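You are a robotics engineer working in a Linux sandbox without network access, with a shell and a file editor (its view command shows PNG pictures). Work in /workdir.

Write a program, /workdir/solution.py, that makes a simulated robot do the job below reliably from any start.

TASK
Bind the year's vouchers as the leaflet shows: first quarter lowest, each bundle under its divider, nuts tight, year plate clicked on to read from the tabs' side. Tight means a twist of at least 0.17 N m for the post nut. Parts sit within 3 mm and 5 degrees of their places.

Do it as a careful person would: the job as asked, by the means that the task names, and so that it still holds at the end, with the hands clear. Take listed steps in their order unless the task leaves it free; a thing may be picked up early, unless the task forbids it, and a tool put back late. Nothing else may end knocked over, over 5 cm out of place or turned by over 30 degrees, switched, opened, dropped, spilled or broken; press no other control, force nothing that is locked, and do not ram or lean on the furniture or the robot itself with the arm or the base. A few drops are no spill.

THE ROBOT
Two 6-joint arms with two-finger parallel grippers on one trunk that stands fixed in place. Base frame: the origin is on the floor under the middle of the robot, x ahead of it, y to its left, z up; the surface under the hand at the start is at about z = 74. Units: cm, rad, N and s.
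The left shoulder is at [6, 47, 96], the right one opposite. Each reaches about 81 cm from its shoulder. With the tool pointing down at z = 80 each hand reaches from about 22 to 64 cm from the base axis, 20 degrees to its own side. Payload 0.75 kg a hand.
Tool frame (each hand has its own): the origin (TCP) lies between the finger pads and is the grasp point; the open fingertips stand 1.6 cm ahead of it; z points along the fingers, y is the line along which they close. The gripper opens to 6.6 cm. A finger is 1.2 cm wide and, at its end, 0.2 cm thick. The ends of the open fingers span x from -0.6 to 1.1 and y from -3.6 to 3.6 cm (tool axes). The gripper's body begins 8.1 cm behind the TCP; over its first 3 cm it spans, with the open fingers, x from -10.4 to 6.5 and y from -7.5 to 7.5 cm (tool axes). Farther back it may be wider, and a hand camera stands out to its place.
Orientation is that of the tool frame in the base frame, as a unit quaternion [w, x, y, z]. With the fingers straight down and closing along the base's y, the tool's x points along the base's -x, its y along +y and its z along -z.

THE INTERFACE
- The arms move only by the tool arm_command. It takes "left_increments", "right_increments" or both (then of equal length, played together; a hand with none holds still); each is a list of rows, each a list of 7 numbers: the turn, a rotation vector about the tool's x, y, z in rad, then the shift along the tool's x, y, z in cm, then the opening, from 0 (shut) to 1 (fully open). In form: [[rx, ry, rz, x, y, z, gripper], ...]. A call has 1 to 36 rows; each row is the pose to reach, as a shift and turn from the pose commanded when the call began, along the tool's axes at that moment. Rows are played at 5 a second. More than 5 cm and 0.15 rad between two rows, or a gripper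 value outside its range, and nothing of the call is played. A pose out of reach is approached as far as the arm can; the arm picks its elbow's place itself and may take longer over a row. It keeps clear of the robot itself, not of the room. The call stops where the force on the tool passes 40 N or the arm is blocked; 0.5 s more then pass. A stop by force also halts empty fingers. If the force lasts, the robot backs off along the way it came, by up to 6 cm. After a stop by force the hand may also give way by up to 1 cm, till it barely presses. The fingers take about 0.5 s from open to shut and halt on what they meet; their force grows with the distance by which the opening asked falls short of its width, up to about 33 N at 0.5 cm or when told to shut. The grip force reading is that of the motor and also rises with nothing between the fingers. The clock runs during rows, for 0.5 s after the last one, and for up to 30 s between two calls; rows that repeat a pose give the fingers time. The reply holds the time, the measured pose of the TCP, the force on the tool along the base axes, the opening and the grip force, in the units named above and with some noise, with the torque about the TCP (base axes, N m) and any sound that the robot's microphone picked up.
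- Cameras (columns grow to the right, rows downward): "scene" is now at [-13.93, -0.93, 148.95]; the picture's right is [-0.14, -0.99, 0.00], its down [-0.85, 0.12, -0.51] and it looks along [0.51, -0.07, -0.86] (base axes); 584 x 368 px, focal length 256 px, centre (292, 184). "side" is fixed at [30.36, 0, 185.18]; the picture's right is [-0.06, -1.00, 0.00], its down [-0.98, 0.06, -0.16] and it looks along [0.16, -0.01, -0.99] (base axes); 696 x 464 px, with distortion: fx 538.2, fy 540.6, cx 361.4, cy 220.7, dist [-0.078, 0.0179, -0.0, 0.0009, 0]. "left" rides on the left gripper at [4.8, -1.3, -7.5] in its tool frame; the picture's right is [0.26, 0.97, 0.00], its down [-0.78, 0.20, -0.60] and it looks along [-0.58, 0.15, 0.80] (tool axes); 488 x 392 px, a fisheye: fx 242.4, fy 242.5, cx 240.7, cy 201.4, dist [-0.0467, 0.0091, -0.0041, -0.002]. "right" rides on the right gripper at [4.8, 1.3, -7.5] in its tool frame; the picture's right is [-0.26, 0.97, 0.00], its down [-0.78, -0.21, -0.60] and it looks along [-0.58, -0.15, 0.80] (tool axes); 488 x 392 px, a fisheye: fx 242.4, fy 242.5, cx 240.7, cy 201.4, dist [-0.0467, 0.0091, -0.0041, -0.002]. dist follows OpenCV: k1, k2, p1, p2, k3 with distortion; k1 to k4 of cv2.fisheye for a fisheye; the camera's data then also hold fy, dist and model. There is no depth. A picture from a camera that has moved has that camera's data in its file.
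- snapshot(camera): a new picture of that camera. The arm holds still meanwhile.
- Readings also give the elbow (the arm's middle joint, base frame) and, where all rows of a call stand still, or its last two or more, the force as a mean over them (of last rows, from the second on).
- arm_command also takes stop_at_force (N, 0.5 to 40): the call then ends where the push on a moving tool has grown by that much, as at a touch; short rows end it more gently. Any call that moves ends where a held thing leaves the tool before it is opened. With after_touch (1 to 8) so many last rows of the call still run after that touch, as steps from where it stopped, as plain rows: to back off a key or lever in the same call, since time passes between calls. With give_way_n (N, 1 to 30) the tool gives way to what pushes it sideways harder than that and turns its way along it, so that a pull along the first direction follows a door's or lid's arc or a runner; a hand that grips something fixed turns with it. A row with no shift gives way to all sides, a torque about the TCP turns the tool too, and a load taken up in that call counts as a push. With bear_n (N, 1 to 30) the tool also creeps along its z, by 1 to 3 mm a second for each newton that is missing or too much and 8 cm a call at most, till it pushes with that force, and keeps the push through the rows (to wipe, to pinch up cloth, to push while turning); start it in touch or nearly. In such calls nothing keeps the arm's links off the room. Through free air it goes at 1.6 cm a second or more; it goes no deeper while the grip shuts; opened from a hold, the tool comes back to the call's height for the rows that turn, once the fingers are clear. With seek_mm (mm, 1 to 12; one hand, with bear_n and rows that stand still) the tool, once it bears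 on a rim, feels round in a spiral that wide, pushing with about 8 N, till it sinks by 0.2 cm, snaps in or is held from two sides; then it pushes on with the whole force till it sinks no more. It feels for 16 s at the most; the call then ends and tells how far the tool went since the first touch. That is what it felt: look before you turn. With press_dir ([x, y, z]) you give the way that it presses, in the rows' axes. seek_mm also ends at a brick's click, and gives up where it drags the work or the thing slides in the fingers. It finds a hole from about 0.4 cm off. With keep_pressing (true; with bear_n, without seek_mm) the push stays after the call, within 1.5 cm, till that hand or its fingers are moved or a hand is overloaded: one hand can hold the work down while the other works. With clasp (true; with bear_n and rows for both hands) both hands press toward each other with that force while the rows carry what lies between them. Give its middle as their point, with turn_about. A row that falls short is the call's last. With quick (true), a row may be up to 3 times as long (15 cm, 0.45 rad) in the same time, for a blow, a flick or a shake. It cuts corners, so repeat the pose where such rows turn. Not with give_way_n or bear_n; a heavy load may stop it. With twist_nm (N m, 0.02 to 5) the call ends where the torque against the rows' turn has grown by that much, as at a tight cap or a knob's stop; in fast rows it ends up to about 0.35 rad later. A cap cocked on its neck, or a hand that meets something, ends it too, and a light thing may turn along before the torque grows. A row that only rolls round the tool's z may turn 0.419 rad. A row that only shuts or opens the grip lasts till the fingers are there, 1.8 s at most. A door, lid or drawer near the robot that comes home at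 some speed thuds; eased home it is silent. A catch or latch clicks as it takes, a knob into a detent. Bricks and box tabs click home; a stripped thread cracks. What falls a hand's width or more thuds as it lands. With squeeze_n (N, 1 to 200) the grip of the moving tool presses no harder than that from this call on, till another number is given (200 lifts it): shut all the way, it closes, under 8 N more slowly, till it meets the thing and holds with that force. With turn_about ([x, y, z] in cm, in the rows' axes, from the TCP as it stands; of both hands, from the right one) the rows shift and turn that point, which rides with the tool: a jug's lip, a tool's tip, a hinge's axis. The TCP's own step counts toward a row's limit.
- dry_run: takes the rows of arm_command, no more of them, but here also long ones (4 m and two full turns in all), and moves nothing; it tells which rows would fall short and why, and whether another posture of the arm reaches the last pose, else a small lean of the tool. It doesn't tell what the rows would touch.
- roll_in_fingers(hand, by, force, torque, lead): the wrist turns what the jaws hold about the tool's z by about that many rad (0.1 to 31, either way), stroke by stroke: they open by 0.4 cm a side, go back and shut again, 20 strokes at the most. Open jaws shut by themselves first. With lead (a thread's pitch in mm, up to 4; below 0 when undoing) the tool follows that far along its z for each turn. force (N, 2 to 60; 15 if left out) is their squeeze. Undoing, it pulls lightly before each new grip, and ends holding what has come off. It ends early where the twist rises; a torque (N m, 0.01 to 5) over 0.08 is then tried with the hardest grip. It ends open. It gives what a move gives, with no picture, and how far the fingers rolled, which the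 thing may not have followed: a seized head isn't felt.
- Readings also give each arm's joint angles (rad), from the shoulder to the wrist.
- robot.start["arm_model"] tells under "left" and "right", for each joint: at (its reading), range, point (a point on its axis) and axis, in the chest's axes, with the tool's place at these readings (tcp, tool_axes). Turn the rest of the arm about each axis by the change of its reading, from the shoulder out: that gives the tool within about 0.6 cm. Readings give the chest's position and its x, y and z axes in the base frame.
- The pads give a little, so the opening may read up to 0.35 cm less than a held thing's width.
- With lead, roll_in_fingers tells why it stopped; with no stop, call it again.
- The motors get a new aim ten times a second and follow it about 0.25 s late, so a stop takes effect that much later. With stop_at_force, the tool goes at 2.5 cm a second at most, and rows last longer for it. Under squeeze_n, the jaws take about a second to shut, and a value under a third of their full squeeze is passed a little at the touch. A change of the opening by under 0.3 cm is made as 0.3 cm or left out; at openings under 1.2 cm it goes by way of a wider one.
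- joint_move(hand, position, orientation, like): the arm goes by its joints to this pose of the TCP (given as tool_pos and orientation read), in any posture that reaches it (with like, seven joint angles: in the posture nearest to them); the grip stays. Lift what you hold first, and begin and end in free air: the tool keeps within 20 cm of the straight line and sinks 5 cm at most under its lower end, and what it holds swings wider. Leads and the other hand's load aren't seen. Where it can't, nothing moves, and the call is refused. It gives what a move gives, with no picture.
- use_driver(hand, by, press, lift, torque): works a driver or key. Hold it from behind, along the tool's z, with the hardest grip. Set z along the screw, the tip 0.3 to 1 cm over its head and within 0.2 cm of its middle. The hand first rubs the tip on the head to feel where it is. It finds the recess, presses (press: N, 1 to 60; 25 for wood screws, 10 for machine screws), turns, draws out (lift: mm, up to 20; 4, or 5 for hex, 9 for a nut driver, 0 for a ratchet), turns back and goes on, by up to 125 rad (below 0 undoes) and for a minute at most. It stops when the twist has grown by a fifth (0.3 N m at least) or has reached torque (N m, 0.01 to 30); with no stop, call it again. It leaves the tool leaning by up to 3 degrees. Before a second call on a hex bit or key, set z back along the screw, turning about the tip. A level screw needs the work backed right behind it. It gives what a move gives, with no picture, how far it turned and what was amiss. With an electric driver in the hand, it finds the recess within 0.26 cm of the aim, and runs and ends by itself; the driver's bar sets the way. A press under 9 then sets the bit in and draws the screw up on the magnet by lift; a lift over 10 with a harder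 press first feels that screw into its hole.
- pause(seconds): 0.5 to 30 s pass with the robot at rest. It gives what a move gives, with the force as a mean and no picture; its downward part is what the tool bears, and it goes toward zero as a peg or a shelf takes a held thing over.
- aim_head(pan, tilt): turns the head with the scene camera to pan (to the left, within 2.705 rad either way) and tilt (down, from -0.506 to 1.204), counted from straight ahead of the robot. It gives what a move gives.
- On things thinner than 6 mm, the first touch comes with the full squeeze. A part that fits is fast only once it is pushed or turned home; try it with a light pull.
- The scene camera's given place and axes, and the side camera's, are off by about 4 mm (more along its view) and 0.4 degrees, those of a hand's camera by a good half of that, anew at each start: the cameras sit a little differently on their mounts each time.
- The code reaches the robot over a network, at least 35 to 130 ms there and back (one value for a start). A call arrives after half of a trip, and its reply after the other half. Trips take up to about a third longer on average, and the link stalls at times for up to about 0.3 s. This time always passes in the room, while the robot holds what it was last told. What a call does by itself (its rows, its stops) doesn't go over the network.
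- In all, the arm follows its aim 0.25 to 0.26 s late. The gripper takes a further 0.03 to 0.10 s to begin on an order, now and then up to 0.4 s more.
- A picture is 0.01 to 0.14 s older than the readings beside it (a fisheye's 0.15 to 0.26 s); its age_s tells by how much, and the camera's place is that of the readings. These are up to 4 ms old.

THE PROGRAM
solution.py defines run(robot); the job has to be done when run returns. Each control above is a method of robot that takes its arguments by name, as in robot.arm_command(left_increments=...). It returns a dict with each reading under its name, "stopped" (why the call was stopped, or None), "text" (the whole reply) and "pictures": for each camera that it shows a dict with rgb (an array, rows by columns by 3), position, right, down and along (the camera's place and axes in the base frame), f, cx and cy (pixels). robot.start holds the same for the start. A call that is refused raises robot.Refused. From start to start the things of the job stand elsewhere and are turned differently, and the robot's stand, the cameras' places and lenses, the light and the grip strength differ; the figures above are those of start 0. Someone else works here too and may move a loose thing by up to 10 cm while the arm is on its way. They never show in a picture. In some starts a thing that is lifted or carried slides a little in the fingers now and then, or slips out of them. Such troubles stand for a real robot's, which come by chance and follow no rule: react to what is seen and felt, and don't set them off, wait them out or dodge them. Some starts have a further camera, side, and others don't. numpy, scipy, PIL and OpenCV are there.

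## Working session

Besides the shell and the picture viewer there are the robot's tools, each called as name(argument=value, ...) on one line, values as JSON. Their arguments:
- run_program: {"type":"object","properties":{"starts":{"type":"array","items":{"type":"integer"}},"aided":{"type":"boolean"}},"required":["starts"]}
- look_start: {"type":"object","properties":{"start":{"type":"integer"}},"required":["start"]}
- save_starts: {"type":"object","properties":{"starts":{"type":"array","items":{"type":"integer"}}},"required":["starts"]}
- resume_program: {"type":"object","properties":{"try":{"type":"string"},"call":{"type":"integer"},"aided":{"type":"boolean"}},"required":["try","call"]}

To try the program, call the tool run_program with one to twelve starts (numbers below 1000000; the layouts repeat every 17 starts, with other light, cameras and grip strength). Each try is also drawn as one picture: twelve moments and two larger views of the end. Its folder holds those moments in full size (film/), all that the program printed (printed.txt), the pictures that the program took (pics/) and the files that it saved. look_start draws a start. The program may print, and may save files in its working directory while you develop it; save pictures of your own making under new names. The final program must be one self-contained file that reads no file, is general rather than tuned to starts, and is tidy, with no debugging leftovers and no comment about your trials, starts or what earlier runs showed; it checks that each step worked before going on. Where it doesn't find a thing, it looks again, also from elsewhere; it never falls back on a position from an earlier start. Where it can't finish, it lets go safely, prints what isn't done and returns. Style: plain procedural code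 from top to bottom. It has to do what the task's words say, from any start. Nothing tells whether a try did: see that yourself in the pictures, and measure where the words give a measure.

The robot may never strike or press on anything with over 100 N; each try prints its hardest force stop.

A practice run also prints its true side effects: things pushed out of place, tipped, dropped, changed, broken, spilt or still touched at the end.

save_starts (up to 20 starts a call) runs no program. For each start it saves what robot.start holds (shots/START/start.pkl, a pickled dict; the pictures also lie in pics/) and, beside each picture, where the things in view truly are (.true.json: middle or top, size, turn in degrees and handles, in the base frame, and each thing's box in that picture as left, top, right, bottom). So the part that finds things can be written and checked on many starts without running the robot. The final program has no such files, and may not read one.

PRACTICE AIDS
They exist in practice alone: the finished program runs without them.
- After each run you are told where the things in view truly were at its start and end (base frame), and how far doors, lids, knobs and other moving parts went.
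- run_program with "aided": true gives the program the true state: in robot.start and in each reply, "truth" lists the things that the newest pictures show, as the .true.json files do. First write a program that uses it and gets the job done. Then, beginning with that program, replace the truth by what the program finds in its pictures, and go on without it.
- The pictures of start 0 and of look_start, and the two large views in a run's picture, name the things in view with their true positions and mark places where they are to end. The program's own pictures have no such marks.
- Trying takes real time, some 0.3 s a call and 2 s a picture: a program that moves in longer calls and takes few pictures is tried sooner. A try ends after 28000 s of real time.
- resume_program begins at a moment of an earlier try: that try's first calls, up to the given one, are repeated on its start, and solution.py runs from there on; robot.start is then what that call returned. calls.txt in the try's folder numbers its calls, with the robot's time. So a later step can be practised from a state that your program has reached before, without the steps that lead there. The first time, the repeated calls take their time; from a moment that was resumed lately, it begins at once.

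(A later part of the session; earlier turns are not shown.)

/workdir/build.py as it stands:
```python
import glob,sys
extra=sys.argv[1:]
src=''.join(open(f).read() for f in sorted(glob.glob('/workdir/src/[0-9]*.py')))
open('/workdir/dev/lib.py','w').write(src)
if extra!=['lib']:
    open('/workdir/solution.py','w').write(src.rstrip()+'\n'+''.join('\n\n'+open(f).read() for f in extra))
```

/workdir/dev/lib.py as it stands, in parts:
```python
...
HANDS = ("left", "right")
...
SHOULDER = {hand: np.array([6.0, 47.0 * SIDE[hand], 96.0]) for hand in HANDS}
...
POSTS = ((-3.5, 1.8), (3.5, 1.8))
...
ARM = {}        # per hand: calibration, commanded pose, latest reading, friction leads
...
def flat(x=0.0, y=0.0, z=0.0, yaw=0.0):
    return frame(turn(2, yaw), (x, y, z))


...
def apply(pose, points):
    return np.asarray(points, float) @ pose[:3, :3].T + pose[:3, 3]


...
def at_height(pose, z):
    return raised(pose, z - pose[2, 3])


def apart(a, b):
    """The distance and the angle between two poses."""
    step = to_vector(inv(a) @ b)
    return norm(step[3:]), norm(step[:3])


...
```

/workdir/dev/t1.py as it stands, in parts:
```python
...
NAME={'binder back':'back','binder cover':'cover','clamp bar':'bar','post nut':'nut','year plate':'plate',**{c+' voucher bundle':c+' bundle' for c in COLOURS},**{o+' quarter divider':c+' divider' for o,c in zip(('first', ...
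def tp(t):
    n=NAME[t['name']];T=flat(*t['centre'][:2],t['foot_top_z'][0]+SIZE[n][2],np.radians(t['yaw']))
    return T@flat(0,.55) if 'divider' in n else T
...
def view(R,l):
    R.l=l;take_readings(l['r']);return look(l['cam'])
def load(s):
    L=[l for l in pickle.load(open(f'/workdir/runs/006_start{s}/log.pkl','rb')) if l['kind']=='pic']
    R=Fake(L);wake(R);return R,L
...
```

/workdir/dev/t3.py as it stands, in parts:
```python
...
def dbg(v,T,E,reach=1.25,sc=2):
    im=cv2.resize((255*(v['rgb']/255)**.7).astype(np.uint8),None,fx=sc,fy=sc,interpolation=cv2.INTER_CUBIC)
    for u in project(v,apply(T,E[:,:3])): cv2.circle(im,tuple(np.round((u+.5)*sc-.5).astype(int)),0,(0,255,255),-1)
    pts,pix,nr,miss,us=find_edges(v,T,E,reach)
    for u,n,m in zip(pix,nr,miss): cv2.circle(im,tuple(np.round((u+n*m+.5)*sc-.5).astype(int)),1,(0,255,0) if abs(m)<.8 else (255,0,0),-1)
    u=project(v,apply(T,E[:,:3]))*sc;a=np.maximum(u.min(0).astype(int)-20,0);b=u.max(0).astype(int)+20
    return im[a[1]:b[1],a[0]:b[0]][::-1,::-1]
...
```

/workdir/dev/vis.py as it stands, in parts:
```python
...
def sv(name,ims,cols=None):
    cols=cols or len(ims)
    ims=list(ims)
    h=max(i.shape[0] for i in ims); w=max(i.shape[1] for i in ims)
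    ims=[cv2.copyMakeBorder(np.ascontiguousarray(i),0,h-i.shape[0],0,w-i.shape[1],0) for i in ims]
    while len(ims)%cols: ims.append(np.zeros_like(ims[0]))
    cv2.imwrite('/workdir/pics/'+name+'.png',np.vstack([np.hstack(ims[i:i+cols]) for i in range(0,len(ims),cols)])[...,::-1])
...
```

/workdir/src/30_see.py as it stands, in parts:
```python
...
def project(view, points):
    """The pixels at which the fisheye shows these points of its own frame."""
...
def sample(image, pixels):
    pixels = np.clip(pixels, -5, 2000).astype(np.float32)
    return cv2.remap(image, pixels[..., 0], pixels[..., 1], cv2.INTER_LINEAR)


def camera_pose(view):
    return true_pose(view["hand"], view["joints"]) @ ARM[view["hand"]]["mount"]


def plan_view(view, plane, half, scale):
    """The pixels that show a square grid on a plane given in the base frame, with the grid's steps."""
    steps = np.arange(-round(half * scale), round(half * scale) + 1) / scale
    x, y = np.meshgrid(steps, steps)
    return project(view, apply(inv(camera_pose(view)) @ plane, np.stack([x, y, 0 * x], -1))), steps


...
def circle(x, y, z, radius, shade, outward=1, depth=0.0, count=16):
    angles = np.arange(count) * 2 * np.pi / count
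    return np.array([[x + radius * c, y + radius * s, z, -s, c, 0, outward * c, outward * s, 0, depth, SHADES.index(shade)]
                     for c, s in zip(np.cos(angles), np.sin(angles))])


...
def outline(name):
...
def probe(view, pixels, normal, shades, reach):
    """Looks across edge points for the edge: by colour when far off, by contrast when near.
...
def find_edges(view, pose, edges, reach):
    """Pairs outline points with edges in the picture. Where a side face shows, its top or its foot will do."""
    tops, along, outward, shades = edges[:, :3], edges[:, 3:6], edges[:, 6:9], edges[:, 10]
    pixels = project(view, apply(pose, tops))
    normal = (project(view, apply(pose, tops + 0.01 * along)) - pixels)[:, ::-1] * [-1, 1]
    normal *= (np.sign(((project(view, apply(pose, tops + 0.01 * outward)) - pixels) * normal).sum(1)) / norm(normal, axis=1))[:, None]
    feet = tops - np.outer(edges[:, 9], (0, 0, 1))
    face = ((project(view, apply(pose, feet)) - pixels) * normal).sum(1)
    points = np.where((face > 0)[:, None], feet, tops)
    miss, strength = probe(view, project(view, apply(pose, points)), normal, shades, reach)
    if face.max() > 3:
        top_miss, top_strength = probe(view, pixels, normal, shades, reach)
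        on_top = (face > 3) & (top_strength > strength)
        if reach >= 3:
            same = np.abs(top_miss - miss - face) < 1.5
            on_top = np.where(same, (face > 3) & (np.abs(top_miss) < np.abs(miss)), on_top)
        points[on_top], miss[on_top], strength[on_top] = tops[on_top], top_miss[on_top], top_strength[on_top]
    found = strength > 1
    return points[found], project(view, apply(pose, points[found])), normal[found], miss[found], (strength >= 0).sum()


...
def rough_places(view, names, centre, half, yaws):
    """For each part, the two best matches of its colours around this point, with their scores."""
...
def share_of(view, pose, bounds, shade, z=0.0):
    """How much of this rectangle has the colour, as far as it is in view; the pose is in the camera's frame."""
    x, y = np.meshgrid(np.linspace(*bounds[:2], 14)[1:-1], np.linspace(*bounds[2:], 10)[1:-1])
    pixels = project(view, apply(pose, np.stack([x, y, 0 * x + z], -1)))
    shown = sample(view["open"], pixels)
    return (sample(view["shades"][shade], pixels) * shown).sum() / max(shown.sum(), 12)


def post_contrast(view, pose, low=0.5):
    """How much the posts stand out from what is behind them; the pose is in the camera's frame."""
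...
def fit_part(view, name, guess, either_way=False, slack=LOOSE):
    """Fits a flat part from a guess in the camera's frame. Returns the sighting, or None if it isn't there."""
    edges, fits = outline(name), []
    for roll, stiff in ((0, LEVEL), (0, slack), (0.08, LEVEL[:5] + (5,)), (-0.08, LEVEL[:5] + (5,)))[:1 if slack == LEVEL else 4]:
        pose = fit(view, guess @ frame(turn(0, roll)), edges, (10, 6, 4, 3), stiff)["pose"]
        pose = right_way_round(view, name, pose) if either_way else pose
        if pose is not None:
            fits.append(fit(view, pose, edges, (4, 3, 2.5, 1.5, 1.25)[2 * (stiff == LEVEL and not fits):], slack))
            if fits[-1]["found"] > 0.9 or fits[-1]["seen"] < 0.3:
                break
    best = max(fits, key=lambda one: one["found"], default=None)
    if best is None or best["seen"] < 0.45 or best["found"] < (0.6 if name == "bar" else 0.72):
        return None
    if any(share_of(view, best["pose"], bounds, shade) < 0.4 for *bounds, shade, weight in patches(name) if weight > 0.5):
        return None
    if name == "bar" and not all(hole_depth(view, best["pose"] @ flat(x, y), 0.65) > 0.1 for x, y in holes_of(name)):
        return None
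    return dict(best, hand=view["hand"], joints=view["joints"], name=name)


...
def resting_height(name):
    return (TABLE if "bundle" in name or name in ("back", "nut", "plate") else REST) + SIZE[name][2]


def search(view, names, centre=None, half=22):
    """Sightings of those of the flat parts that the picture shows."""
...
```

```bash
cd /workdir; cat src/35_small.py; cat dev/t1.py dev/t2.py dev/t3.py; cat dev/vis.py | head -60; cat lay.py; ls runs runs/006_start0
```

```text
# ---------------------------------------------------------------- finding the nuts and the plate

def lettering(scale, blur):
    """The plate's face at so many pixels to the cm, rows along y, with the places of its pixels."""
    face = np.ones((171, 401), np.float32)
    for digit, x in YEAR:
        cv2.polylines(face, [np.round((np.array(DIGITS[digit]) + (x + 2, 0.85)) * 100).astype(np.int32)], False, 0, 19)
    x, y = np.meshgrid(np.arange(-int(2 * scale), int(2 * scale) + 1) / scale, np.arange(-int(0.8 * scale), int(0.8 * scale) + 1) / scale)
    return sample(cv2.GaussianBlur(face, (0, 0), 100 * blur), np.dstack([x + 2, y + 0.85]) * 100), np.dstack([x, y, 0 * x])


def fit_plate(view, pose, slack=LEVEL):
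    """Lays the lettering on the picture; poses are in the camera's frame. Returns the pose and the likeness."""
    first, hold, likeness = pose, np.diag(0.25 / np.array(slack) ** 2), 0.0
    pixel = norm(pose[:3, 3]) / view["picture"]["f"]
    for blur in (0.2, 0.2, 0.2, 0.12, 0.12, 0.06, 0.06, 0.0, 0.0, 0.0):
        grey = cv2.GaussianBlur(view["rgb"].mean(2), (0, 0), max(blur / pixel, 0.3))
        face, points = lettering(14, np.hypot(blur, 0.9 * pixel))
        shown = sample(view["open"], project(view, apply(pose, points))) > 0.9
        if shown.mean() < 0.3:
            return first, 0.0
        values, *moved = (sample(grey, project(view, apply(pose @ from_vector(step), points)))[shown]
                          for step in np.vstack([np.zeros(6), np.diag([0.03] * 3 + [0.05] * 3), -np.diag([0.03] * 3 + [0.05] * 3)]))
        slopes = (np.array(moved[:6]) - moved[6:]).T / ([0.06] * 3 + [0.1] * 3)
        terms = np.c_[slopes, face[shown], np.ones(shown.sum()), points[shown][:, 0]] / (3 * values.std() + 1)
        normal, drift = terms.T @ terms, np.r_[hold @ to_vector(inv(first) @ pose), 0, 0, 0]
        normal[:6, :6] += hold
        step = np.linalg.solve(normal, -terms.T @ values / (3 * values.std() + 1) - drift)
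        pose, likeness = pose @ from_vector(np.clip(step[:6], -0.25, 0.25)), np.corrcoef(values, face[shown])[0, 1]
    return pose, likeness


def find_plate(view, centre, half, z=TABLE + 0.9):
    """The plate's pose near this point, or None."""
    scale, camera = 7, camera_pose(view)
    pixels, steps = plan_view(view, flat(*centre, z), half + 2.5, scale)
    grey = sample(cv2.GaussianBlur(view["rgb"].mean(2), (0, 0), 0.6), pixels)
    plain = (norm(view["tones"][..., 1:], axis=2) < 0.11) * view["open"]
    plain = cv2.blur(sample(plain.astype(np.float32), pixels), (13, 13))
    face, matches, middle = lettering(scale, 0.11)[0], [], (len(steps) - 1) / 2
    for yaw in np.radians(np.arange(0, 360, 9)):
        spin = cv2.getRotationMatrix2D((middle, middle), np.degrees(yaw), 1)
        score = cv2.matchTemplate(cv2.warpAffine(grey, spin, grey.shape), face, cv2.TM_CCOEFF_NORMED)
        i0, j0 = face.shape[0] // 2, face.shape[1] // 2
        _, best, _, (j, i) = cv2.minMaxLoc(score * (cv2.warpAffine(plain, spin, grey.shape)[i0:-i0, j0:-j0] > 0.4))
        matches.append((best, flat(*centre, z, yaw) @ flat(steps[j + j0], steps[i + i0])))
    fits = [fit_plate(view, inv(camera) @ guess) for score, guess in sorted(matches, key=lambda match: -match[0])[:5] if score > 0.4]
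    pose, likeness = max(fits, key=lambda one: one[1], default=(None, 0))
    return levelled(camera @ pose) if likeness > 0.8 else None


def fit_nut(view, pose, slack=LEVEL):
    """Fits a nut's rim and hole; poses are in the camera's frame. Returns None if it isn't there."""
    edges = np.vstack([circle(0, 0, 0, 1.22, "metal", count=32), circle(0, 0, 0, 0.36, "metal", -1)])
    result = fit(view, pose, edges, (2.9, 2.5, 2, 1.5, 1.25), (slack[0], slack[1], 0.001, *slack[3:]))
    return result["pose"] if result["found"] > 0.5 and result["seen"] > 0.3 else None


def find_nuts(view, centre, half, z=TABLE + 1.3):
    """The poses of the nuts that lie free near this point."""
    scale, camera = 7, camera_pose(view)
    pixels, steps = plan_view(view, flat(*centre, z), half + 2.5, scale)
    light, red, blue = np.moveaxis(sample(view["tones"], pixels), 2, 0)
    radii = np.hypot(*np.mgrid[-17:18, -17:18]) / scale

    def mean(image, inner, outer):
        ring = ((radii >= inner) & (radii < outer)).astype(np.float32)
        return cv2.filter2D(image.astype(np.float32), -1, ring / ring.sum())

    hole = mean(light, 0.55, 1.1) - mean(light, 0, 0.3)
    sheen = mean(blue - red, 0.45, 1.1) - mean(blue - red, 1.5, 2.4)
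    free = (mean(np.hypot(red, blue) < 0.1, 1.5, 2.4) > 0.55) * (mean(np.hypot(red, blue) < 0.3, 0.5, 1.1) > 0.9)
    score = np.minimum(hole / 0.12, sheen / 0.03) * free * (mean(sample(view["open"], pixels), 0, 1.3) > 0.9)
    score, nuts = score * (hole > 0) * np.clip(hole, 0, 1) ** 0.5 * (score > 1), []
    for _ in range(3):
        _, best, _, (j, i) = cv2.minMaxLoc(score)
        pose = fit_nut(view, inv(camera) @ flat(centre[0] + steps[j], centre[1] + steps[i], z)) if best > 0 else None
        if pose is not None and hole_depth(view, pose, 0.85) > 0.2:
            nuts.append(levelled(camera @ pose))
        cv2.circle(score, (j, i), 2 * scale, 0, -1)
    return nuts

import lib,pickle,time,sys
from lib import *
from vis import sv
np.set_printoptions(precision=2,suppress=True,linewidth=220)
NAME={'binder back':'back','binder cover':'cover','clamp bar':'bar','post nut':'nut','year plate':'plate',**{c+' voucher bundle':c+' bundle' for c in COLOURS},**{o+' quarter divider':c+' divider' for o,c in zip(('first','second','third','fourth'),COLOURS)}}
def tp(t):
    n=NAME[t['name']];T=flat(*t['centre'][:2],t['foot_top_z'][0]+SIZE[n][2],np.radians(t['yaw']))
    return T@flat(0,.55) if 'divider' in n else T
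class Fake:
    def __init__(s,L): s.start=L[0]['r']
    def snapshot(s,camera): return {'pictures':{camera:s.l['pic']}}
def view(R,l):
    R.l=l;take_readings(l['r']);return look(l['cam'])
def load(s):
    L=[l for l in pickle.load(open(f'/workdir/runs/006_start{s}/log.pkl','rb')) if l['kind']=='pic']
    R=Fake(L);wake(R);return R,L
FL=['back']+LAYERS
if __name__=='__main__':
  for s in (0,18,36,54,72,90):
    R,L=load(s);t0=time.time()
    TR={NAME[t['name']]:tp(t) for l in L for t in l['truth'] if t['name'] in NAME}
    for h in HANDS:
        V=[view(R,l) for l in L if l['cam']==h and l['tag']=='survey']
        find_mount(V)
        for v in V:
            S=search(v,FL)
            for n,x in S.items(): add_sighting(x,6,resting_height(n))
            calibrate(4)
    calibrate(6)
    print(s,round(time.time()-t0,1),[(m['name'][:7],len(m['sightings']),round(float(apart(m['pose'],TR[m['name']])[0]),1),int(57*apart(m['pose'],TR[m['name']])[1])) for m in MARKS],set(FL)-{m['name'] for m in MARKS})
    print('  ',[(ARM[h]['mount']-CAMERA_MOUNT[h])[:3,3]*10 for h in HANDS],ARM['left']['errors'][:6]*57.3,ARM['right']['errors'][:6]*57.3)
  ims=[]
  for l in [l for l in L if l['tag']=='grip'][1::3]:
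    v=view(R,l);im=(255*(v['rgb']/255)**.6);im[...,2]+=60*(1-v['open']);ims.append(im.clip(0,255).astype(np.uint8)[::-1,::-1])
  sv('a',ims)
from t1 import *
import collections
cal={};MS=[]
PL=[];ST=collections.defaultdict(list)
for s in (0,18,36,54,72,90):
    R,L=load(s);t0=time.time()
    TR={NAME[t['name']]:tp(t) for l in L for t in l['truth'] if t['name'] in NAME}
    for h in HANDS:
        V=[view(R,l) for l in L if l['cam']==h and l['tag']=='survey']
        find_mount(V)
        for v in V:
            for n,x in search(v,FL).items(): add_sighting(x,6,resting_height(n))
            calibrate(4)
    print(s,[(m['name'][:7],len(m['sightings']),round(float(apart(m['pose'],TR[m['name']])[0]),1),int(57*apart(m['pose'],TR[m['name']])[1])) for m in MARKS if apart(m['pose'],TR[m['name']])[0]>1.2 or apart(m['pose'],TR[m['name']])[1]>.05],set(FL)-{m['name'] for m in MARKS})
    for l in L:
        if l['tag']=='obj' and l['thing']['size'][0]>12:
            n=NAME[l['thing']['name']];v=view(R,l);x=search(v,[n],TR[n][:2,3],5).get(n)
            if x is None or apart(seen_pose(x),TR[n])[1]>.1: MS.append(cv2.resize(l['pic']['rgb'][::-1,::-1],None,fx=.5,fy=.5));print('   miss',n,x is None)
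            else: add_sighting(x,6,resting_height(n))
    calibrate(6)
    d=np.mean([to_vector(m['pose']@inv(TR[m['name']])) for m in MARKS if len(m['sightings'])>3],0)
    cal[s]=(pickle.dumps({h:ARM[h] for h in HANDS}),d)
    for l in L:
        if l['cam']=='scene' or l['tag']=='grip': continue
        v=view(R,l)
        for t in l['truth']:
            n=NAME.get(t['name'])
            if n not in('nut','bar','plate'): continue
            P=from_vector(d)@tp(t);C=inv(camera_pose(v))@P
            if norm(C[:3,3])>33 or sample(v['open'],project(v,C[None,None,:3,3]))[0,0]<1: continue
            pts={'nut':[(.85*np.cos(a),.85*np.sin(a),0) for a in range(12)],'bar':[(x,0,0) for x in np.arange(-2.5,2.5,.5)],'plate':[(x,.8,0) for x in np.arange(-1.5,1.5,.3)]}[n]
            ST[n].append(np.median(sample(v['tones'],project(v,apply(C,pts))[None])[0],0))
            if n=='plate' and l.get('thing')==t: PL.append(sample(v['rgb'],plan_view(v,P,2.6,100)[0])[::-1][130:-130])
pickle.dump(cal,open('cal006.pkl','wb'))
sv('b',MS,6)
for n in ST: print(n,len(ST[n]),*np.percentile(ST[n],[0,5,25,50,75,95,100],axis=0).T)
G=[p.mean(2)/p.mean() for p in PL];ref=G[2];A=[]
for g in G:
    w=np.eye(2,3,dtype=np.float32);w[:,2]=np.array(cv2.minMaxLoc(cv2.matchTemplate(g,ref[50:-50,60:-60].copy(),cv2.TM_CCOEFF_NORMED))[3])-[60,50];A.append((g,w))
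m=np.median([w[:,2] for g,w in A],0)
im=np.median([cv2.warpAffine(g,w-np.c_[np.zeros((2,2)),m],g.shape[::-1],flags=cv2.WARP_INVERSE_MAP) for g,w in A],0)
im=cv2.cvtColor(cv2.resize((im*150).clip(0,255).astype(np.uint8),None,fx=2,fy=2),cv2.COLOR_GRAY2RGB)
im[60::100,::4]=(255,0,0);im[::4,20::100]=(255,0,0)
sv('a',[im]);np.save('/tmp/plate',im)
from t1 import *
cal=pickle.load(open('cal006.pkl','rb'))
def dbg(v,T,E,reach=1.25,sc=2):
    im=cv2.resize((255*(v['rgb']/255)**.7).astype(np.uint8),None,fx=sc,fy=sc,interpolation=cv2.INTER_CUBIC)
    for u in project(v,apply(T,E[:,:3])): cv2.circle(im,tuple(np.round((u+.5)*sc-.5).astype(int)),0,(0,255,255),-1)
    pts,pix,nr,miss,us=find_edges(v,T,E,reach)
    for u,n,m in zip(pix,nr,miss): cv2.circle(im,tuple(np.round((u+n*m+.5)*sc-.5).astype(int)),1,(0,255,0) if abs(m)<.8 else (255,0,0),-1)
    u=project(v,apply(T,E[:,:3]))*sc;a=np.maximum(u.min(0).astype(int)-20,0);b=u.max(0).astype(int)+20
    return im[a[1]:b[1],a[0]:b[0]][::-1,::-1]
if __name__=='__main__':
  ims=[]
  for s in (0,18,36,54,72,90):
    R,L=load(s);ARM.update(pickle.loads(cal[s][0]))
    for l in L:
        if l['tag']=='obj' and l['thing']['size'][0]>10:
            n=NAME[l['thing']['name']];v=view(R,l);P=tp(l['thing']);x=search(v,[n],P[:2,3],5).get(n)
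            if x is None or (apart(seen_pose(x),P)[1]>.1 and n!='bar'):
                sc,g=rough_places(v,[n],(*P[:2,3],P[2,3]),5,np.radians(np.arange(0,360,10)))[n][0]
                f=x or fit(v,inv(camera_pose(v))@g,outline(n),(10,6,4,3,2.5,1.5,1.25),LEVEL)
                print(s,n,x is None,'%.2f seen %.2f found %.2f'%(sc,f['seen'],f['found']),np.array(apart(camera_pose(v)@f['pose'],P)),np.array([share_of(v,f['pose'],b,sh) for *b,sh,w in patches(n)]),right_way_round(v,n,f['pose']) is None)
                ims.append(dbg(v,f['pose'],outline(n)))
  sv('a',ims[:9],3)
import numpy as np, cv2
from scipy.spatial.transform import Rotation as Rot
from scipy.ndimage import map_coordinates
from scipy.optimize import least_squares
def T_(R,p):
    T=np.eye(4);T[:3,:3]=R;T[:3,3]=p;return T
def camT(p): 
    R=np.array([p['right'],p['down'],p['along']]).T
    return T_(Rot.from_matrix(R).as_matrix(),p['position'])
def ap(T,X): return np.asarray(X)@T[:3,:3].T+T[:3,3]
def ex(v): return T_(Rot.from_rotvec(v[:3]).as_matrix(),v[3:])
def lg(T): return np.r_[Rot.from_matrix(T[:3,:3]).as_rotvec(),T[:3,3]]
def planar(x,y,z,yaw): return T_(Rot.from_euler('z',yaw).as_matrix(),[x,y,z])
inv=np.linalg.inv
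def proj(p,X):
    X=np.asarray(X,float)
    r=np.hypot(X[...,0],X[...,1])+1e-12
    if p.get('model')=='fisheye':
        t=np.arctan2(r,X[...,2]);k=p['dist'];t2=t*t
        s=t*(1+t2*(k[0]+t2*(k[1]+t2*(k[2]+t2*k[3]))))/r
        x,y=X[...,0]*s,X[...,1]*s
    else:
        x,y=X[...,0]/X[...,2],X[...,1]/X[...,2]
        if 'dist' in p:
            k=p['dist'];r2=x*x+y*y;s=1+r2*(k[0]+r2*(k[1]+r2*k[4]))
            x,y=x*s+2*k[2]*x*y+k[3]*(r2+2*x*x),y*s+k[2]*(r2+2*y*y)+2*k[3]*x*y
    return np.stack([p['f']*x+p['cx'],p.get('fy',p['f'])*y+p['cy']],-1)
def rect(p,Tco,xr,yr,s,z=0):
    xs=np.arange(xr[0],xr[1],1/s);ys=np.arange(yr[1],yr[0],-1/s)
    X,Y=np.meshgrid(xs,ys)
    uv=proj(p,ap(Tco,np.stack([X,Y,0*X+z],-1))).astype(np.float32)
    return cv2.remap(p['rgb'],uv[...,0],uv[...,1],cv2.INTER_CUBIC)
def poly(P,n=0.3,z=0):
    P=np.array(P,float);X=[];D=[]
    for a,b in zip(P,np.roll(P,-1,0)):
        l=np.linalg.norm(b-a);k=max(1,int(l/n))
        for t in (np.arange(k)+.5)/k: X.append([*(a+(b-a)*t),z]);D.append([*((b-a)/l),0])
    return np.array(X),np.array(D)
def box(w,h): return [(-w/2,-h/2),(w/2,-h/2),(w/2,h/2),(-w/2,h/2)]
def draw(im,p,T,X,c=(0,255,0),sc=1):
    for u in proj(p,ap(T,X)): cv2.circle(im,tuple(np.round((u+.5)*sc-.5).astype(int)),1 if sc>1 else 0,c,-1)
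def sv(name,ims,cols=None):
    cols=cols or len(ims)
    ims=list(ims)
    h=max(i.shape[0] for i in ims); w=max(i.shape[1] for i in ims)
    ims=[cv2.copyMakeBorder(np.ascontiguousarray(i),0,h-i.shape[0],0,w-i.shape[1],0) for i in ims]
    while len(ims)%cols: ims.append(np.zeros_like(ims[0]))
    cv2.imwrite('/workdir/pics/'+name+'.png',np.vstack([np.hstack(ims[i:i+cols]) for i in range(0,len(ims),cols)])[...,::-1])
def circle(x,y,r,z=0,n=24):
    a=np.arange(n)*2*np.pi/n
    return np.c_[x+r*np.cos(a),y+r*np.sin(a),0*a+z],np.c_[-np.sin(a),np.cos(a),0*a]
def efit(p,T,X,D,img,ok,reaches=(12,8,5,3,2,2),sign=None):
    # inside (left of tangent seen from +z) brighter
    sign=np.ones(len(X)) if sign is None else sign
    for reach in reaches:
        u=proj(p,ap(T,X));N=np.cross([0,0,1],D)
        t=proj(p,ap(T,X+D*.01))-u;t/=np.linalg.norm(t,axis=1)[:,None]
        n=np.c_[-t[:,1],t[:,0]];n*=np.sign(((proj(p,ap(T,X+N*.01))-u)*n).sum(1))[:,None]
        s=np.arange(-reach-1,reach+1.01,.25)
        P=u[:,None]+n[:,None]*s[None,:,None]
import json,glob,pickle
import numpy as np
for s in range(10,17):
    T={}
    for f in sorted(glob.glob(f'shots/{s}/pics/*.true.json')):
        for t in json.load(open(f))['things']:
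            T[(t['name'],tuple(t['centre']))]=t
    d=pickle.load(open(f'shots/{s}/start.pkl','rb'))
    print('== start',s,list(d['pictures']),d['left_tool_pos'],d['right_tool_pos'], 'f', d['pictures']['scene']['f'], d['pictures']['scene']['position'], d['pictures']['left']['f'])
    print('; '.join('%s %.0f %.0f %.0f'%(t['name'][:9],t['centre'][0],t['centre'][1],t['yaw']) for k,t in sorted(T.items())))
runs:
002_start1
003_start0
004_start0
005_start0
005_start17
006_start0
006_start18
006_start36
006_start54
006_start72
006_start90

runs/006_start0:
calls.txt
film
film.png
log.pkl
pics
printed.txt
solution.py
```

View /workdir/start0/pics/000_side.png

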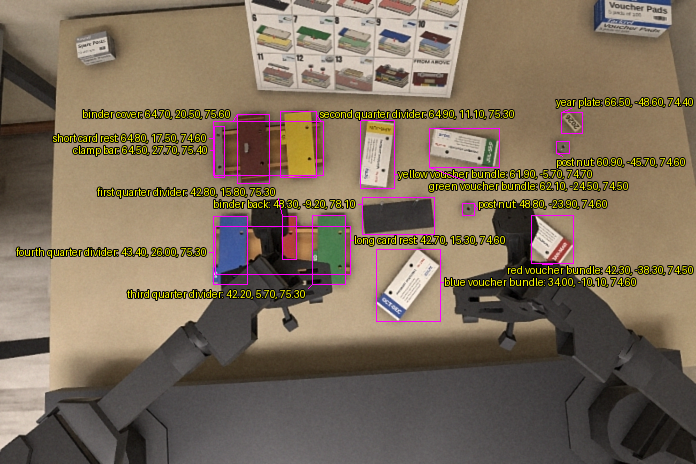

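```bash
cd /workdir; cat > dev/layouts.py <<'E'
import json,glob,pickle
import numpy as np
from t1 import *
LAY={}
for s in range(17):
    T={}
    for f in sorted(glob.glob(f'/workdir/shots/{s}/pics/*.true.json')):
        for t in json.load(open(f))['things']:
            T[(t['name'],tuple(t['centre']))]=t
    LAY[s]=list(T.values())
if __name__=='__main__':
  W=330;ims=[]
  for s in range(17):
    im=np.full((300,420,3),235,np.uint8)
    def px(p): return (int((62-p[1])*3.1),int((100-p[0])*3.5))
    for h in HANDS:
        cv2.circle(im,px(SHOULDER[h]),4,(0,0,0),-1)
        pts=np.array([px(SHOULDER[h][:2]+59.8*np.array([np.cos(a),np.sin(a)])) for a in np.linspace(-1.5,1.5,60)]);cv2.polylines(im,[pts],False,(170,170,170),1)
    for t in LAY[s]:
        n=NAME.get(t['name'],t['name']);sz=t['size']
        T=flat(*t['centre'][:2],0,np.radians(t['yaw']))
        col={'red':(220,0,0),'yellow':(200,170,0),'green':(0,150,0),'blue':(0,0,220),'back':(0,0,0),'cover':(120,30,60),'bar':(90,90,90),'nut':(255,0,255),'plate':(0,200,200)}.get(n.split()[0],(150,120,80))
        pts=np.array([px(apply(T,[a*sz[0]/2,b*sz[1]/2,0])) for a,b in((1,1),(1,-1),(-1,-1),(-1,1))])
        (cv2.fillPoly(im,[pts],col) if 'bundle' in n or n in('nut','plate') else cv2.polylines(im,[pts],True,col,1))
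        if n=='back':
            for p in POSTS: cv2.circle(im,px(apply(T,[*p,0])),2,(0,0,0),-1)
    cv2.putText(im,str(s),(5,20),0,.7,(0,0,0),2);ims.append(im)
  sv('a',ims[:16],4)
E
cd dev; python3 layouts.py
```

```text
(no output)
```

View /workdir/pics/a.png

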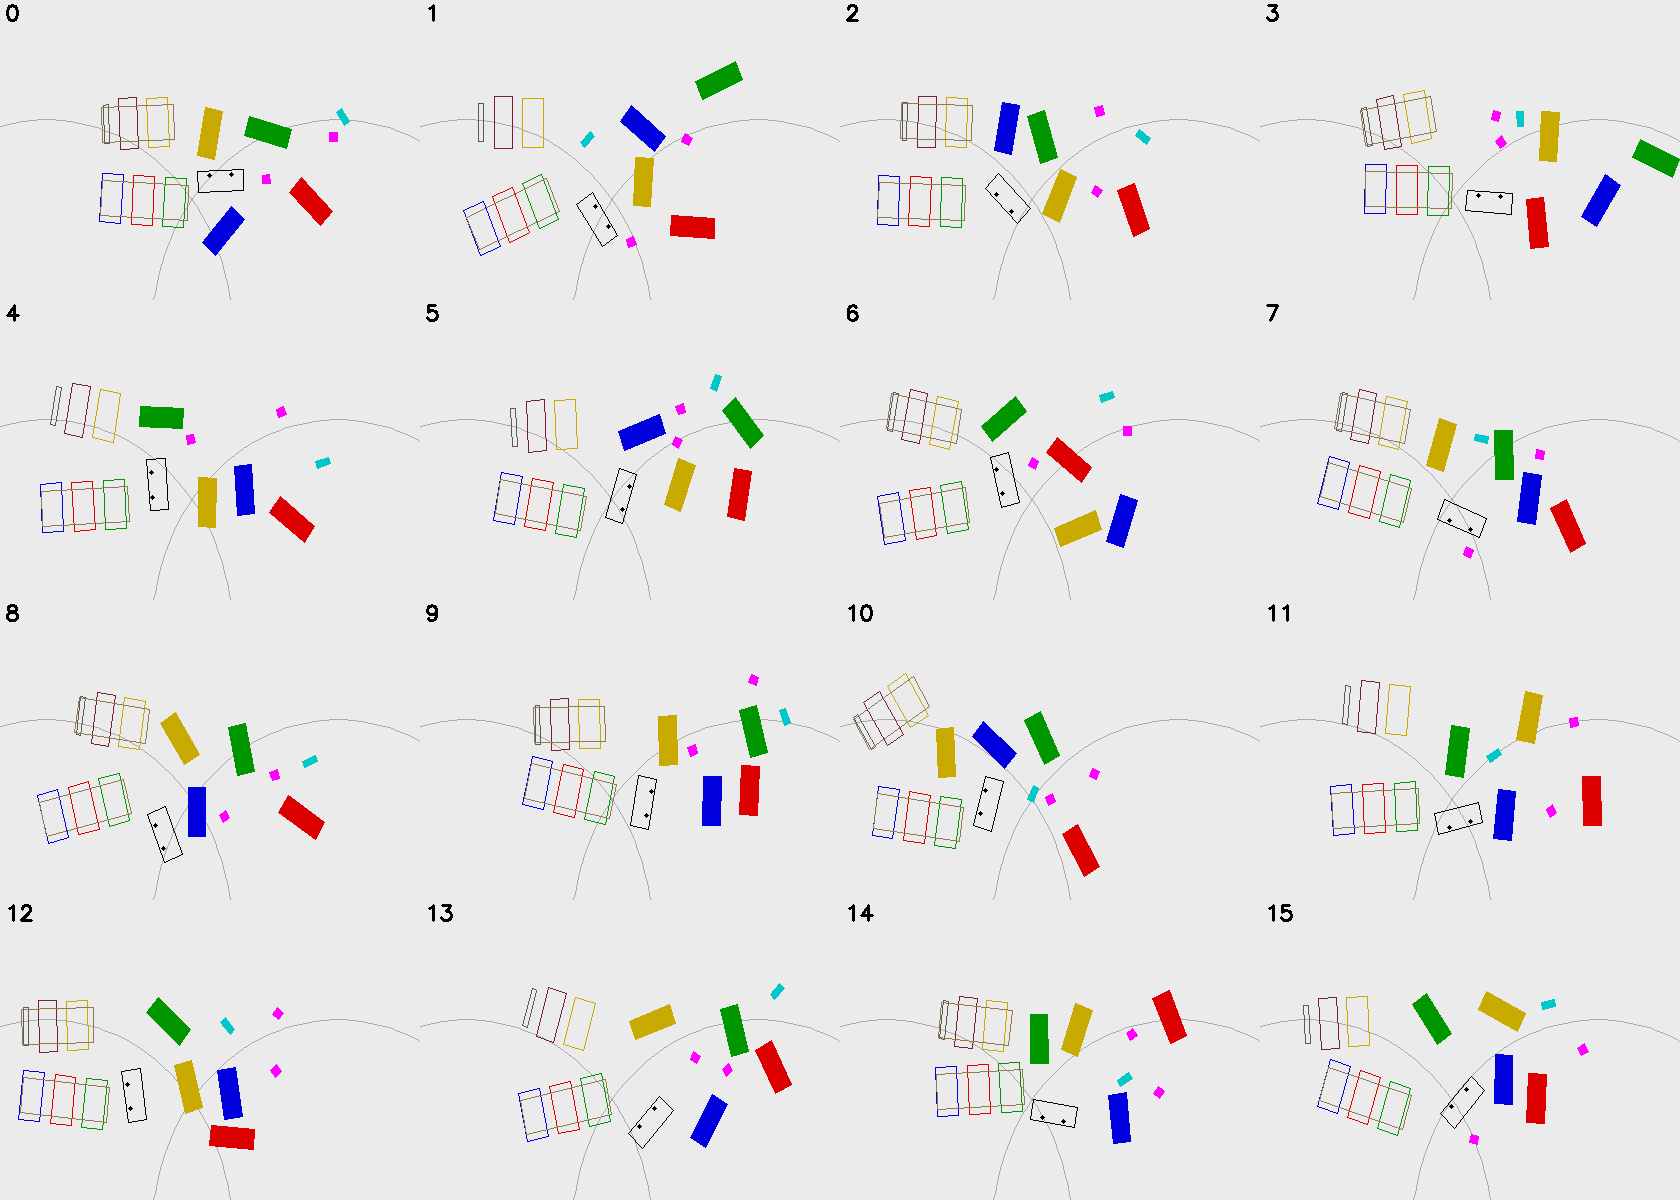

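```bash
cd /workdir; python3 - <<'E'
s=open('src/30_see.py').read()
s=s.replace("""    points = np.where((face > 0)[:, None], feet, tops)
    miss, strength = probe(view, project(view, apply(pose, points)), normal, shades, reach)
""","""    blurred = (edges[:, 9] > 0.8) & (face > 0.4) & (face <= 3)
    points = np.where(((face > 0) & ~blurred)[:, None], feet, tops)
    miss, strength = probe(view, project(view, apply(pose, points)), normal, shades, reach)
    strength[blurred & (reach < 2)] = -1
""")
open('src/30_see.py','w').write(s)
E
python3 build.py lib; cd dev; time python3 t3.py; head -12 ../runs/006_start0/calls.txt; python3 - <<'E'
from t1 import *
R,L=load(0)
for t in L[3]['truth'][:3]: print(t)
print(L[3]['r'].keys())
E
df -h /workdir | tail -1
```

```text
18 back True 0.72 seen 0.74 found 0.93 [0.87 0.  ] [0.98 0.69] False
18 back True 0.84 seen 1.00 found 0.97 [0.82 3.13] [0.98 0.68] True
54 cover True 0.84 seen 0.98 found 0.94 [0.4 0. ] [0.9  0.69] False
72 bar True 0.89 seen 1.00 found 0.52 [0.48 3.13] [0.93 0.34] False
90 cover True 0.84 seen 1.00 found 0.94 [0.53 0.  ] [0.89 0.7 ] False
90 bar True 0.93 seen 1.00 found 0.59 [0.53 0.  ] [0.96 0.38] False
1 3.6 s arm_command
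2 6.5 s arm_command
3 6.5 s snapshot
4 8.7 s arm_command
5 8.8 s snapshot
6 10.7 s arm_command
7 10.7 s snapshot
8 13.1 s arm_command
9 13.1 s snapshot
10 15.5 s arm_command
11 15.5 s snapshot
12 18.5 s arm_command
{'name': 'binder back', 'centre': [48.3, -9.2, 78.1], 'size': [14.6, 6.0, 8.2], 'yaw': -88.0, 'tilt': 0, 'foot_top_z': [74.0, 82.2]}
{'name': 'red voucher bundle', 'centre': [42.3, -38.3, 74.5], 'size': [14.0, 5.7, 1.1], 'yaw': 47.0, 'tilt': 0, 'foot_top_z': [74.0, 75.1]}
{'name': 'first quarter divider', 'centre': [42.8, 15.8, 75.3], 'size': [14.0, 6.8, 0.2], 'yaw': 177.0, 'tilt': 0, 'foot_top_z': [75.2, 75.4]}
dict_keys(['stopped', 'text', 'time', 'left_tool_pos', 'left_orientation', 'left_force', 'left_mean force', 'left_torque', 'left_finger_gap', 'left_grasp_force', 'left_joint angles', 'left_elbow', 'right_tool_pos', 'right_orientation', 'right_force', 'right_mean force', 'right_torque', 'right_finger_gap', 'right_grasp_force', 'right_joint angles', 'right_elbow', "left joints allow a turn about the tool's z of", 'chest position', 'chest axes', 'head pan, tilt', 'truth', 'pictures'])
/dev/vda        252G  2.0G   80G   3% /
real	0m22.523s
user	0m21.605s
sys	0m0.740s
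```

```bash
cd /workdir; python3 - <<'E'
s=open('src/30_see.py').read()
s=s.replace("edges, (10, 6, 4, 3), stiff)[\"pose\"]","edges, (10, 6, 4, 3, 2.5), stiff)[\"pose\"]")
open('src/30_see.py','w').write(s)
E
python3 build.py lib; cd dev; python3 t3.py; python3 - <<'E'
from t1 import *
cal=pickle.load(open('cal006.pkl','rb'))
R,L=load(36);ARM.update(pickle.loads(cal[36][0]));ims=[]
for l in L:
    if l['tag']=='obj' and NAME[l['thing']['name']] in('cover','red divider'):
        v=view(R,l);P=tp(l['thing'])
        if len(ims)<4 and (not ims or last!=l['thing']['name']):
            ims.append((255*(v['rgb']/255)**.7).astype(np.uint8)[::-1,::-1]);last=l['thing']['name']
            ims.append((255*(sample(v['rgb'],plan_view(v,at_height(P,75.2),11,18)[0]).clip(0,255)/255)**.7).astype(np.uint8)[::-1])
print([t for t in L[3]['truth']+L[5]['truth'] if 'rest' in t['name']])
sv('a',ims,4)
E
```

```text
18 back True 0.72 seen 0.74 found 0.93 [0.87 0.  ] [0.98 0.69] False
18 back True 0.84 seen 1.00 found 0.97 [0.82 3.13] [0.98 0.68] True
54 cover True 0.84 seen 0.98 found 0.94 [0.4 0. ] [0.9  0.69] False
72 bar True 0.89 seen 1.00 found 0.52 [0.48 3.13] [0.93 0.34] False
90 cover True 0.84 seen 1.00 found 0.94 [0.53 0.  ] [0.89 0.7 ] False
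90 bar True 0.93 seen 1.00 found 0.59 [0.53 0.  ] [0.96 0.38] False
[{'name': 'long card rest', 'centre': [42.5, 35.6, 74.6], 'size': [28.0, 10.0, 1.2], 'yaw': -92.0, 'tilt': 0, 'foot_top_z': [74.0, 75.2]}, {'name': 'short card rest', 'centre': [65.1, 30.9, 74.6], 'size': [23.0, 10.0, 1.2], 'yaw': -91.0, 'tilt': 0, 'foot_top_z': [74.0, 75.2]}, {'name': 'long card rest', 'centre': [42.5, 35.6, 74.6], 'size': [28.0, 10.0, 1.2], 'yaw': -92.0, 'tilt': 0, 'foot_top_z': [74.0, 75.2]}, {'name': 'short card rest', 'centre': [65.1, 30.9, 74.6], 'size': [23.0, 10.0, 1.2], 'yaw': -91.0, 'tilt': 0, 'foot_top_z': [74.0, 75.2]}]
```

View /workdir/pics/a.png

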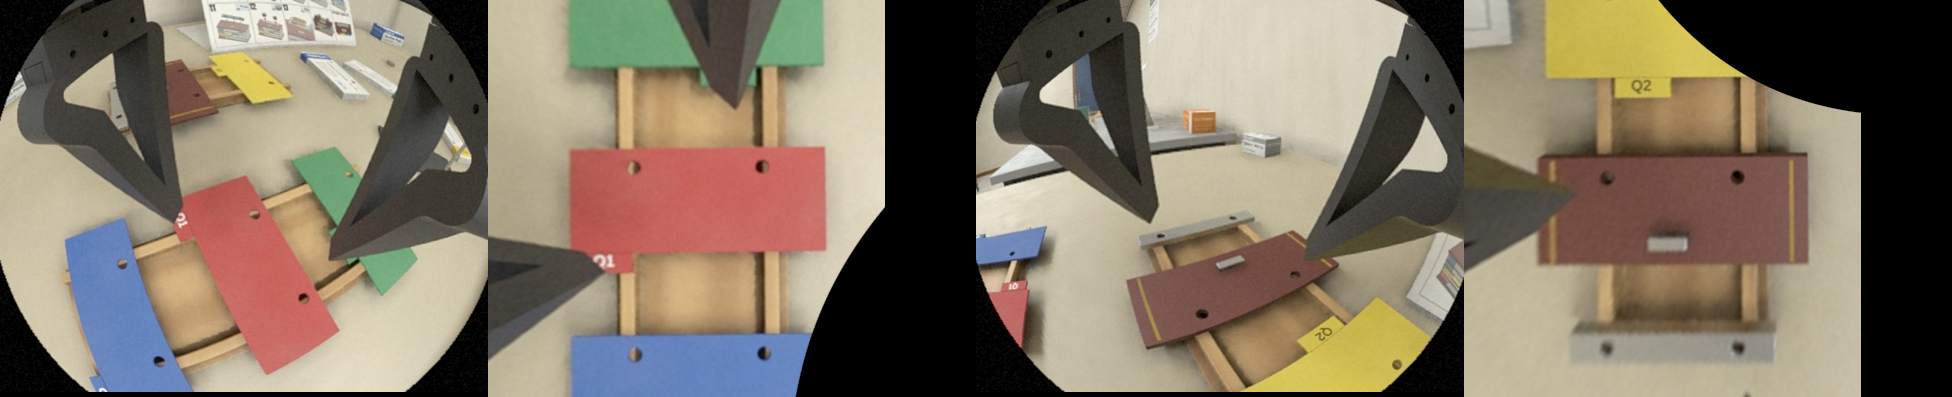

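```bash
cd /workdir/dev; python3 - <<'E'
from t3 import *
ims=[]
for s,nn in((54,'cover'),(90,'cover'),(18,'back')):
  R,L=load(s);ARM.update(pickle.loads(cal[s][0]))
  for l in L:
    if l['tag']=='obj' and NAME[l['thing']['name']]==nn:
        v=view(R,l);P=tp(l['thing'])
        if search(v,[nn],P[:2,3],5): continue
        C=camera_pose(v)
        for sc,g in rough_places(v,[nn],(*P[:2,3],REST),5,np.radians(np.arange(0,360,10)))[nn][:1]:
            eye=C[:3,3];g[:3, 3] = eye + (g[:3, 3] - eye) * (eye[2] - resting_height(nn)) / (eye[2] - REST)
            p=fit(v,inv(C)@g,outline(nn),(10,6,4,3,2.5),LEVEL)['pose']
            ways=[p,p@flat(yaw=np.pi)]
            print(s,sc,apart(C@p,P),[2 - 2 * share_of(v, way, (-0.9, 0.9, STUD_Y - 0.3, STUD_Y + 0.3), "maroon", 0.5) for way in ways],[post_contrast(v,w) for w in ways])
            ims.append(dbg(v,p,outline(nn)))
sv('a',ims,4)
E
```

```text
54 0.8563240170478821 (np.float64(1.0387053395179968), np.float64(0.0004932807949024193)) [np.float32(0.9687575), np.float32(0.00017488003)] [np.float32(2.2165723), np.float32(1.8449851)]
90 0.835884690284729 (np.float64(1.1183120090962242), np.float64(3.1406693567987523)) [np.float32(0.00072717667), np.float32(0.9005742)] [np.float32(1.9356263), np.float32(6.0021048)]
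18 0.6697700023651123 (np.float64(3.0660721804705275), np.float64(0.002802151433653825)) [np.float32(1.9999999), np.float32(1.9999999)] [np.float32(2.9844713), np.float32(1.7056888)]
18 0.802823543548584 (np.float64(0.8220781482284012), np.float64(3.1349146452464955)) [np.float32(2.0), np.float32(2.0)] [np.float32(3.180906), np.float32(8.533064)]
```

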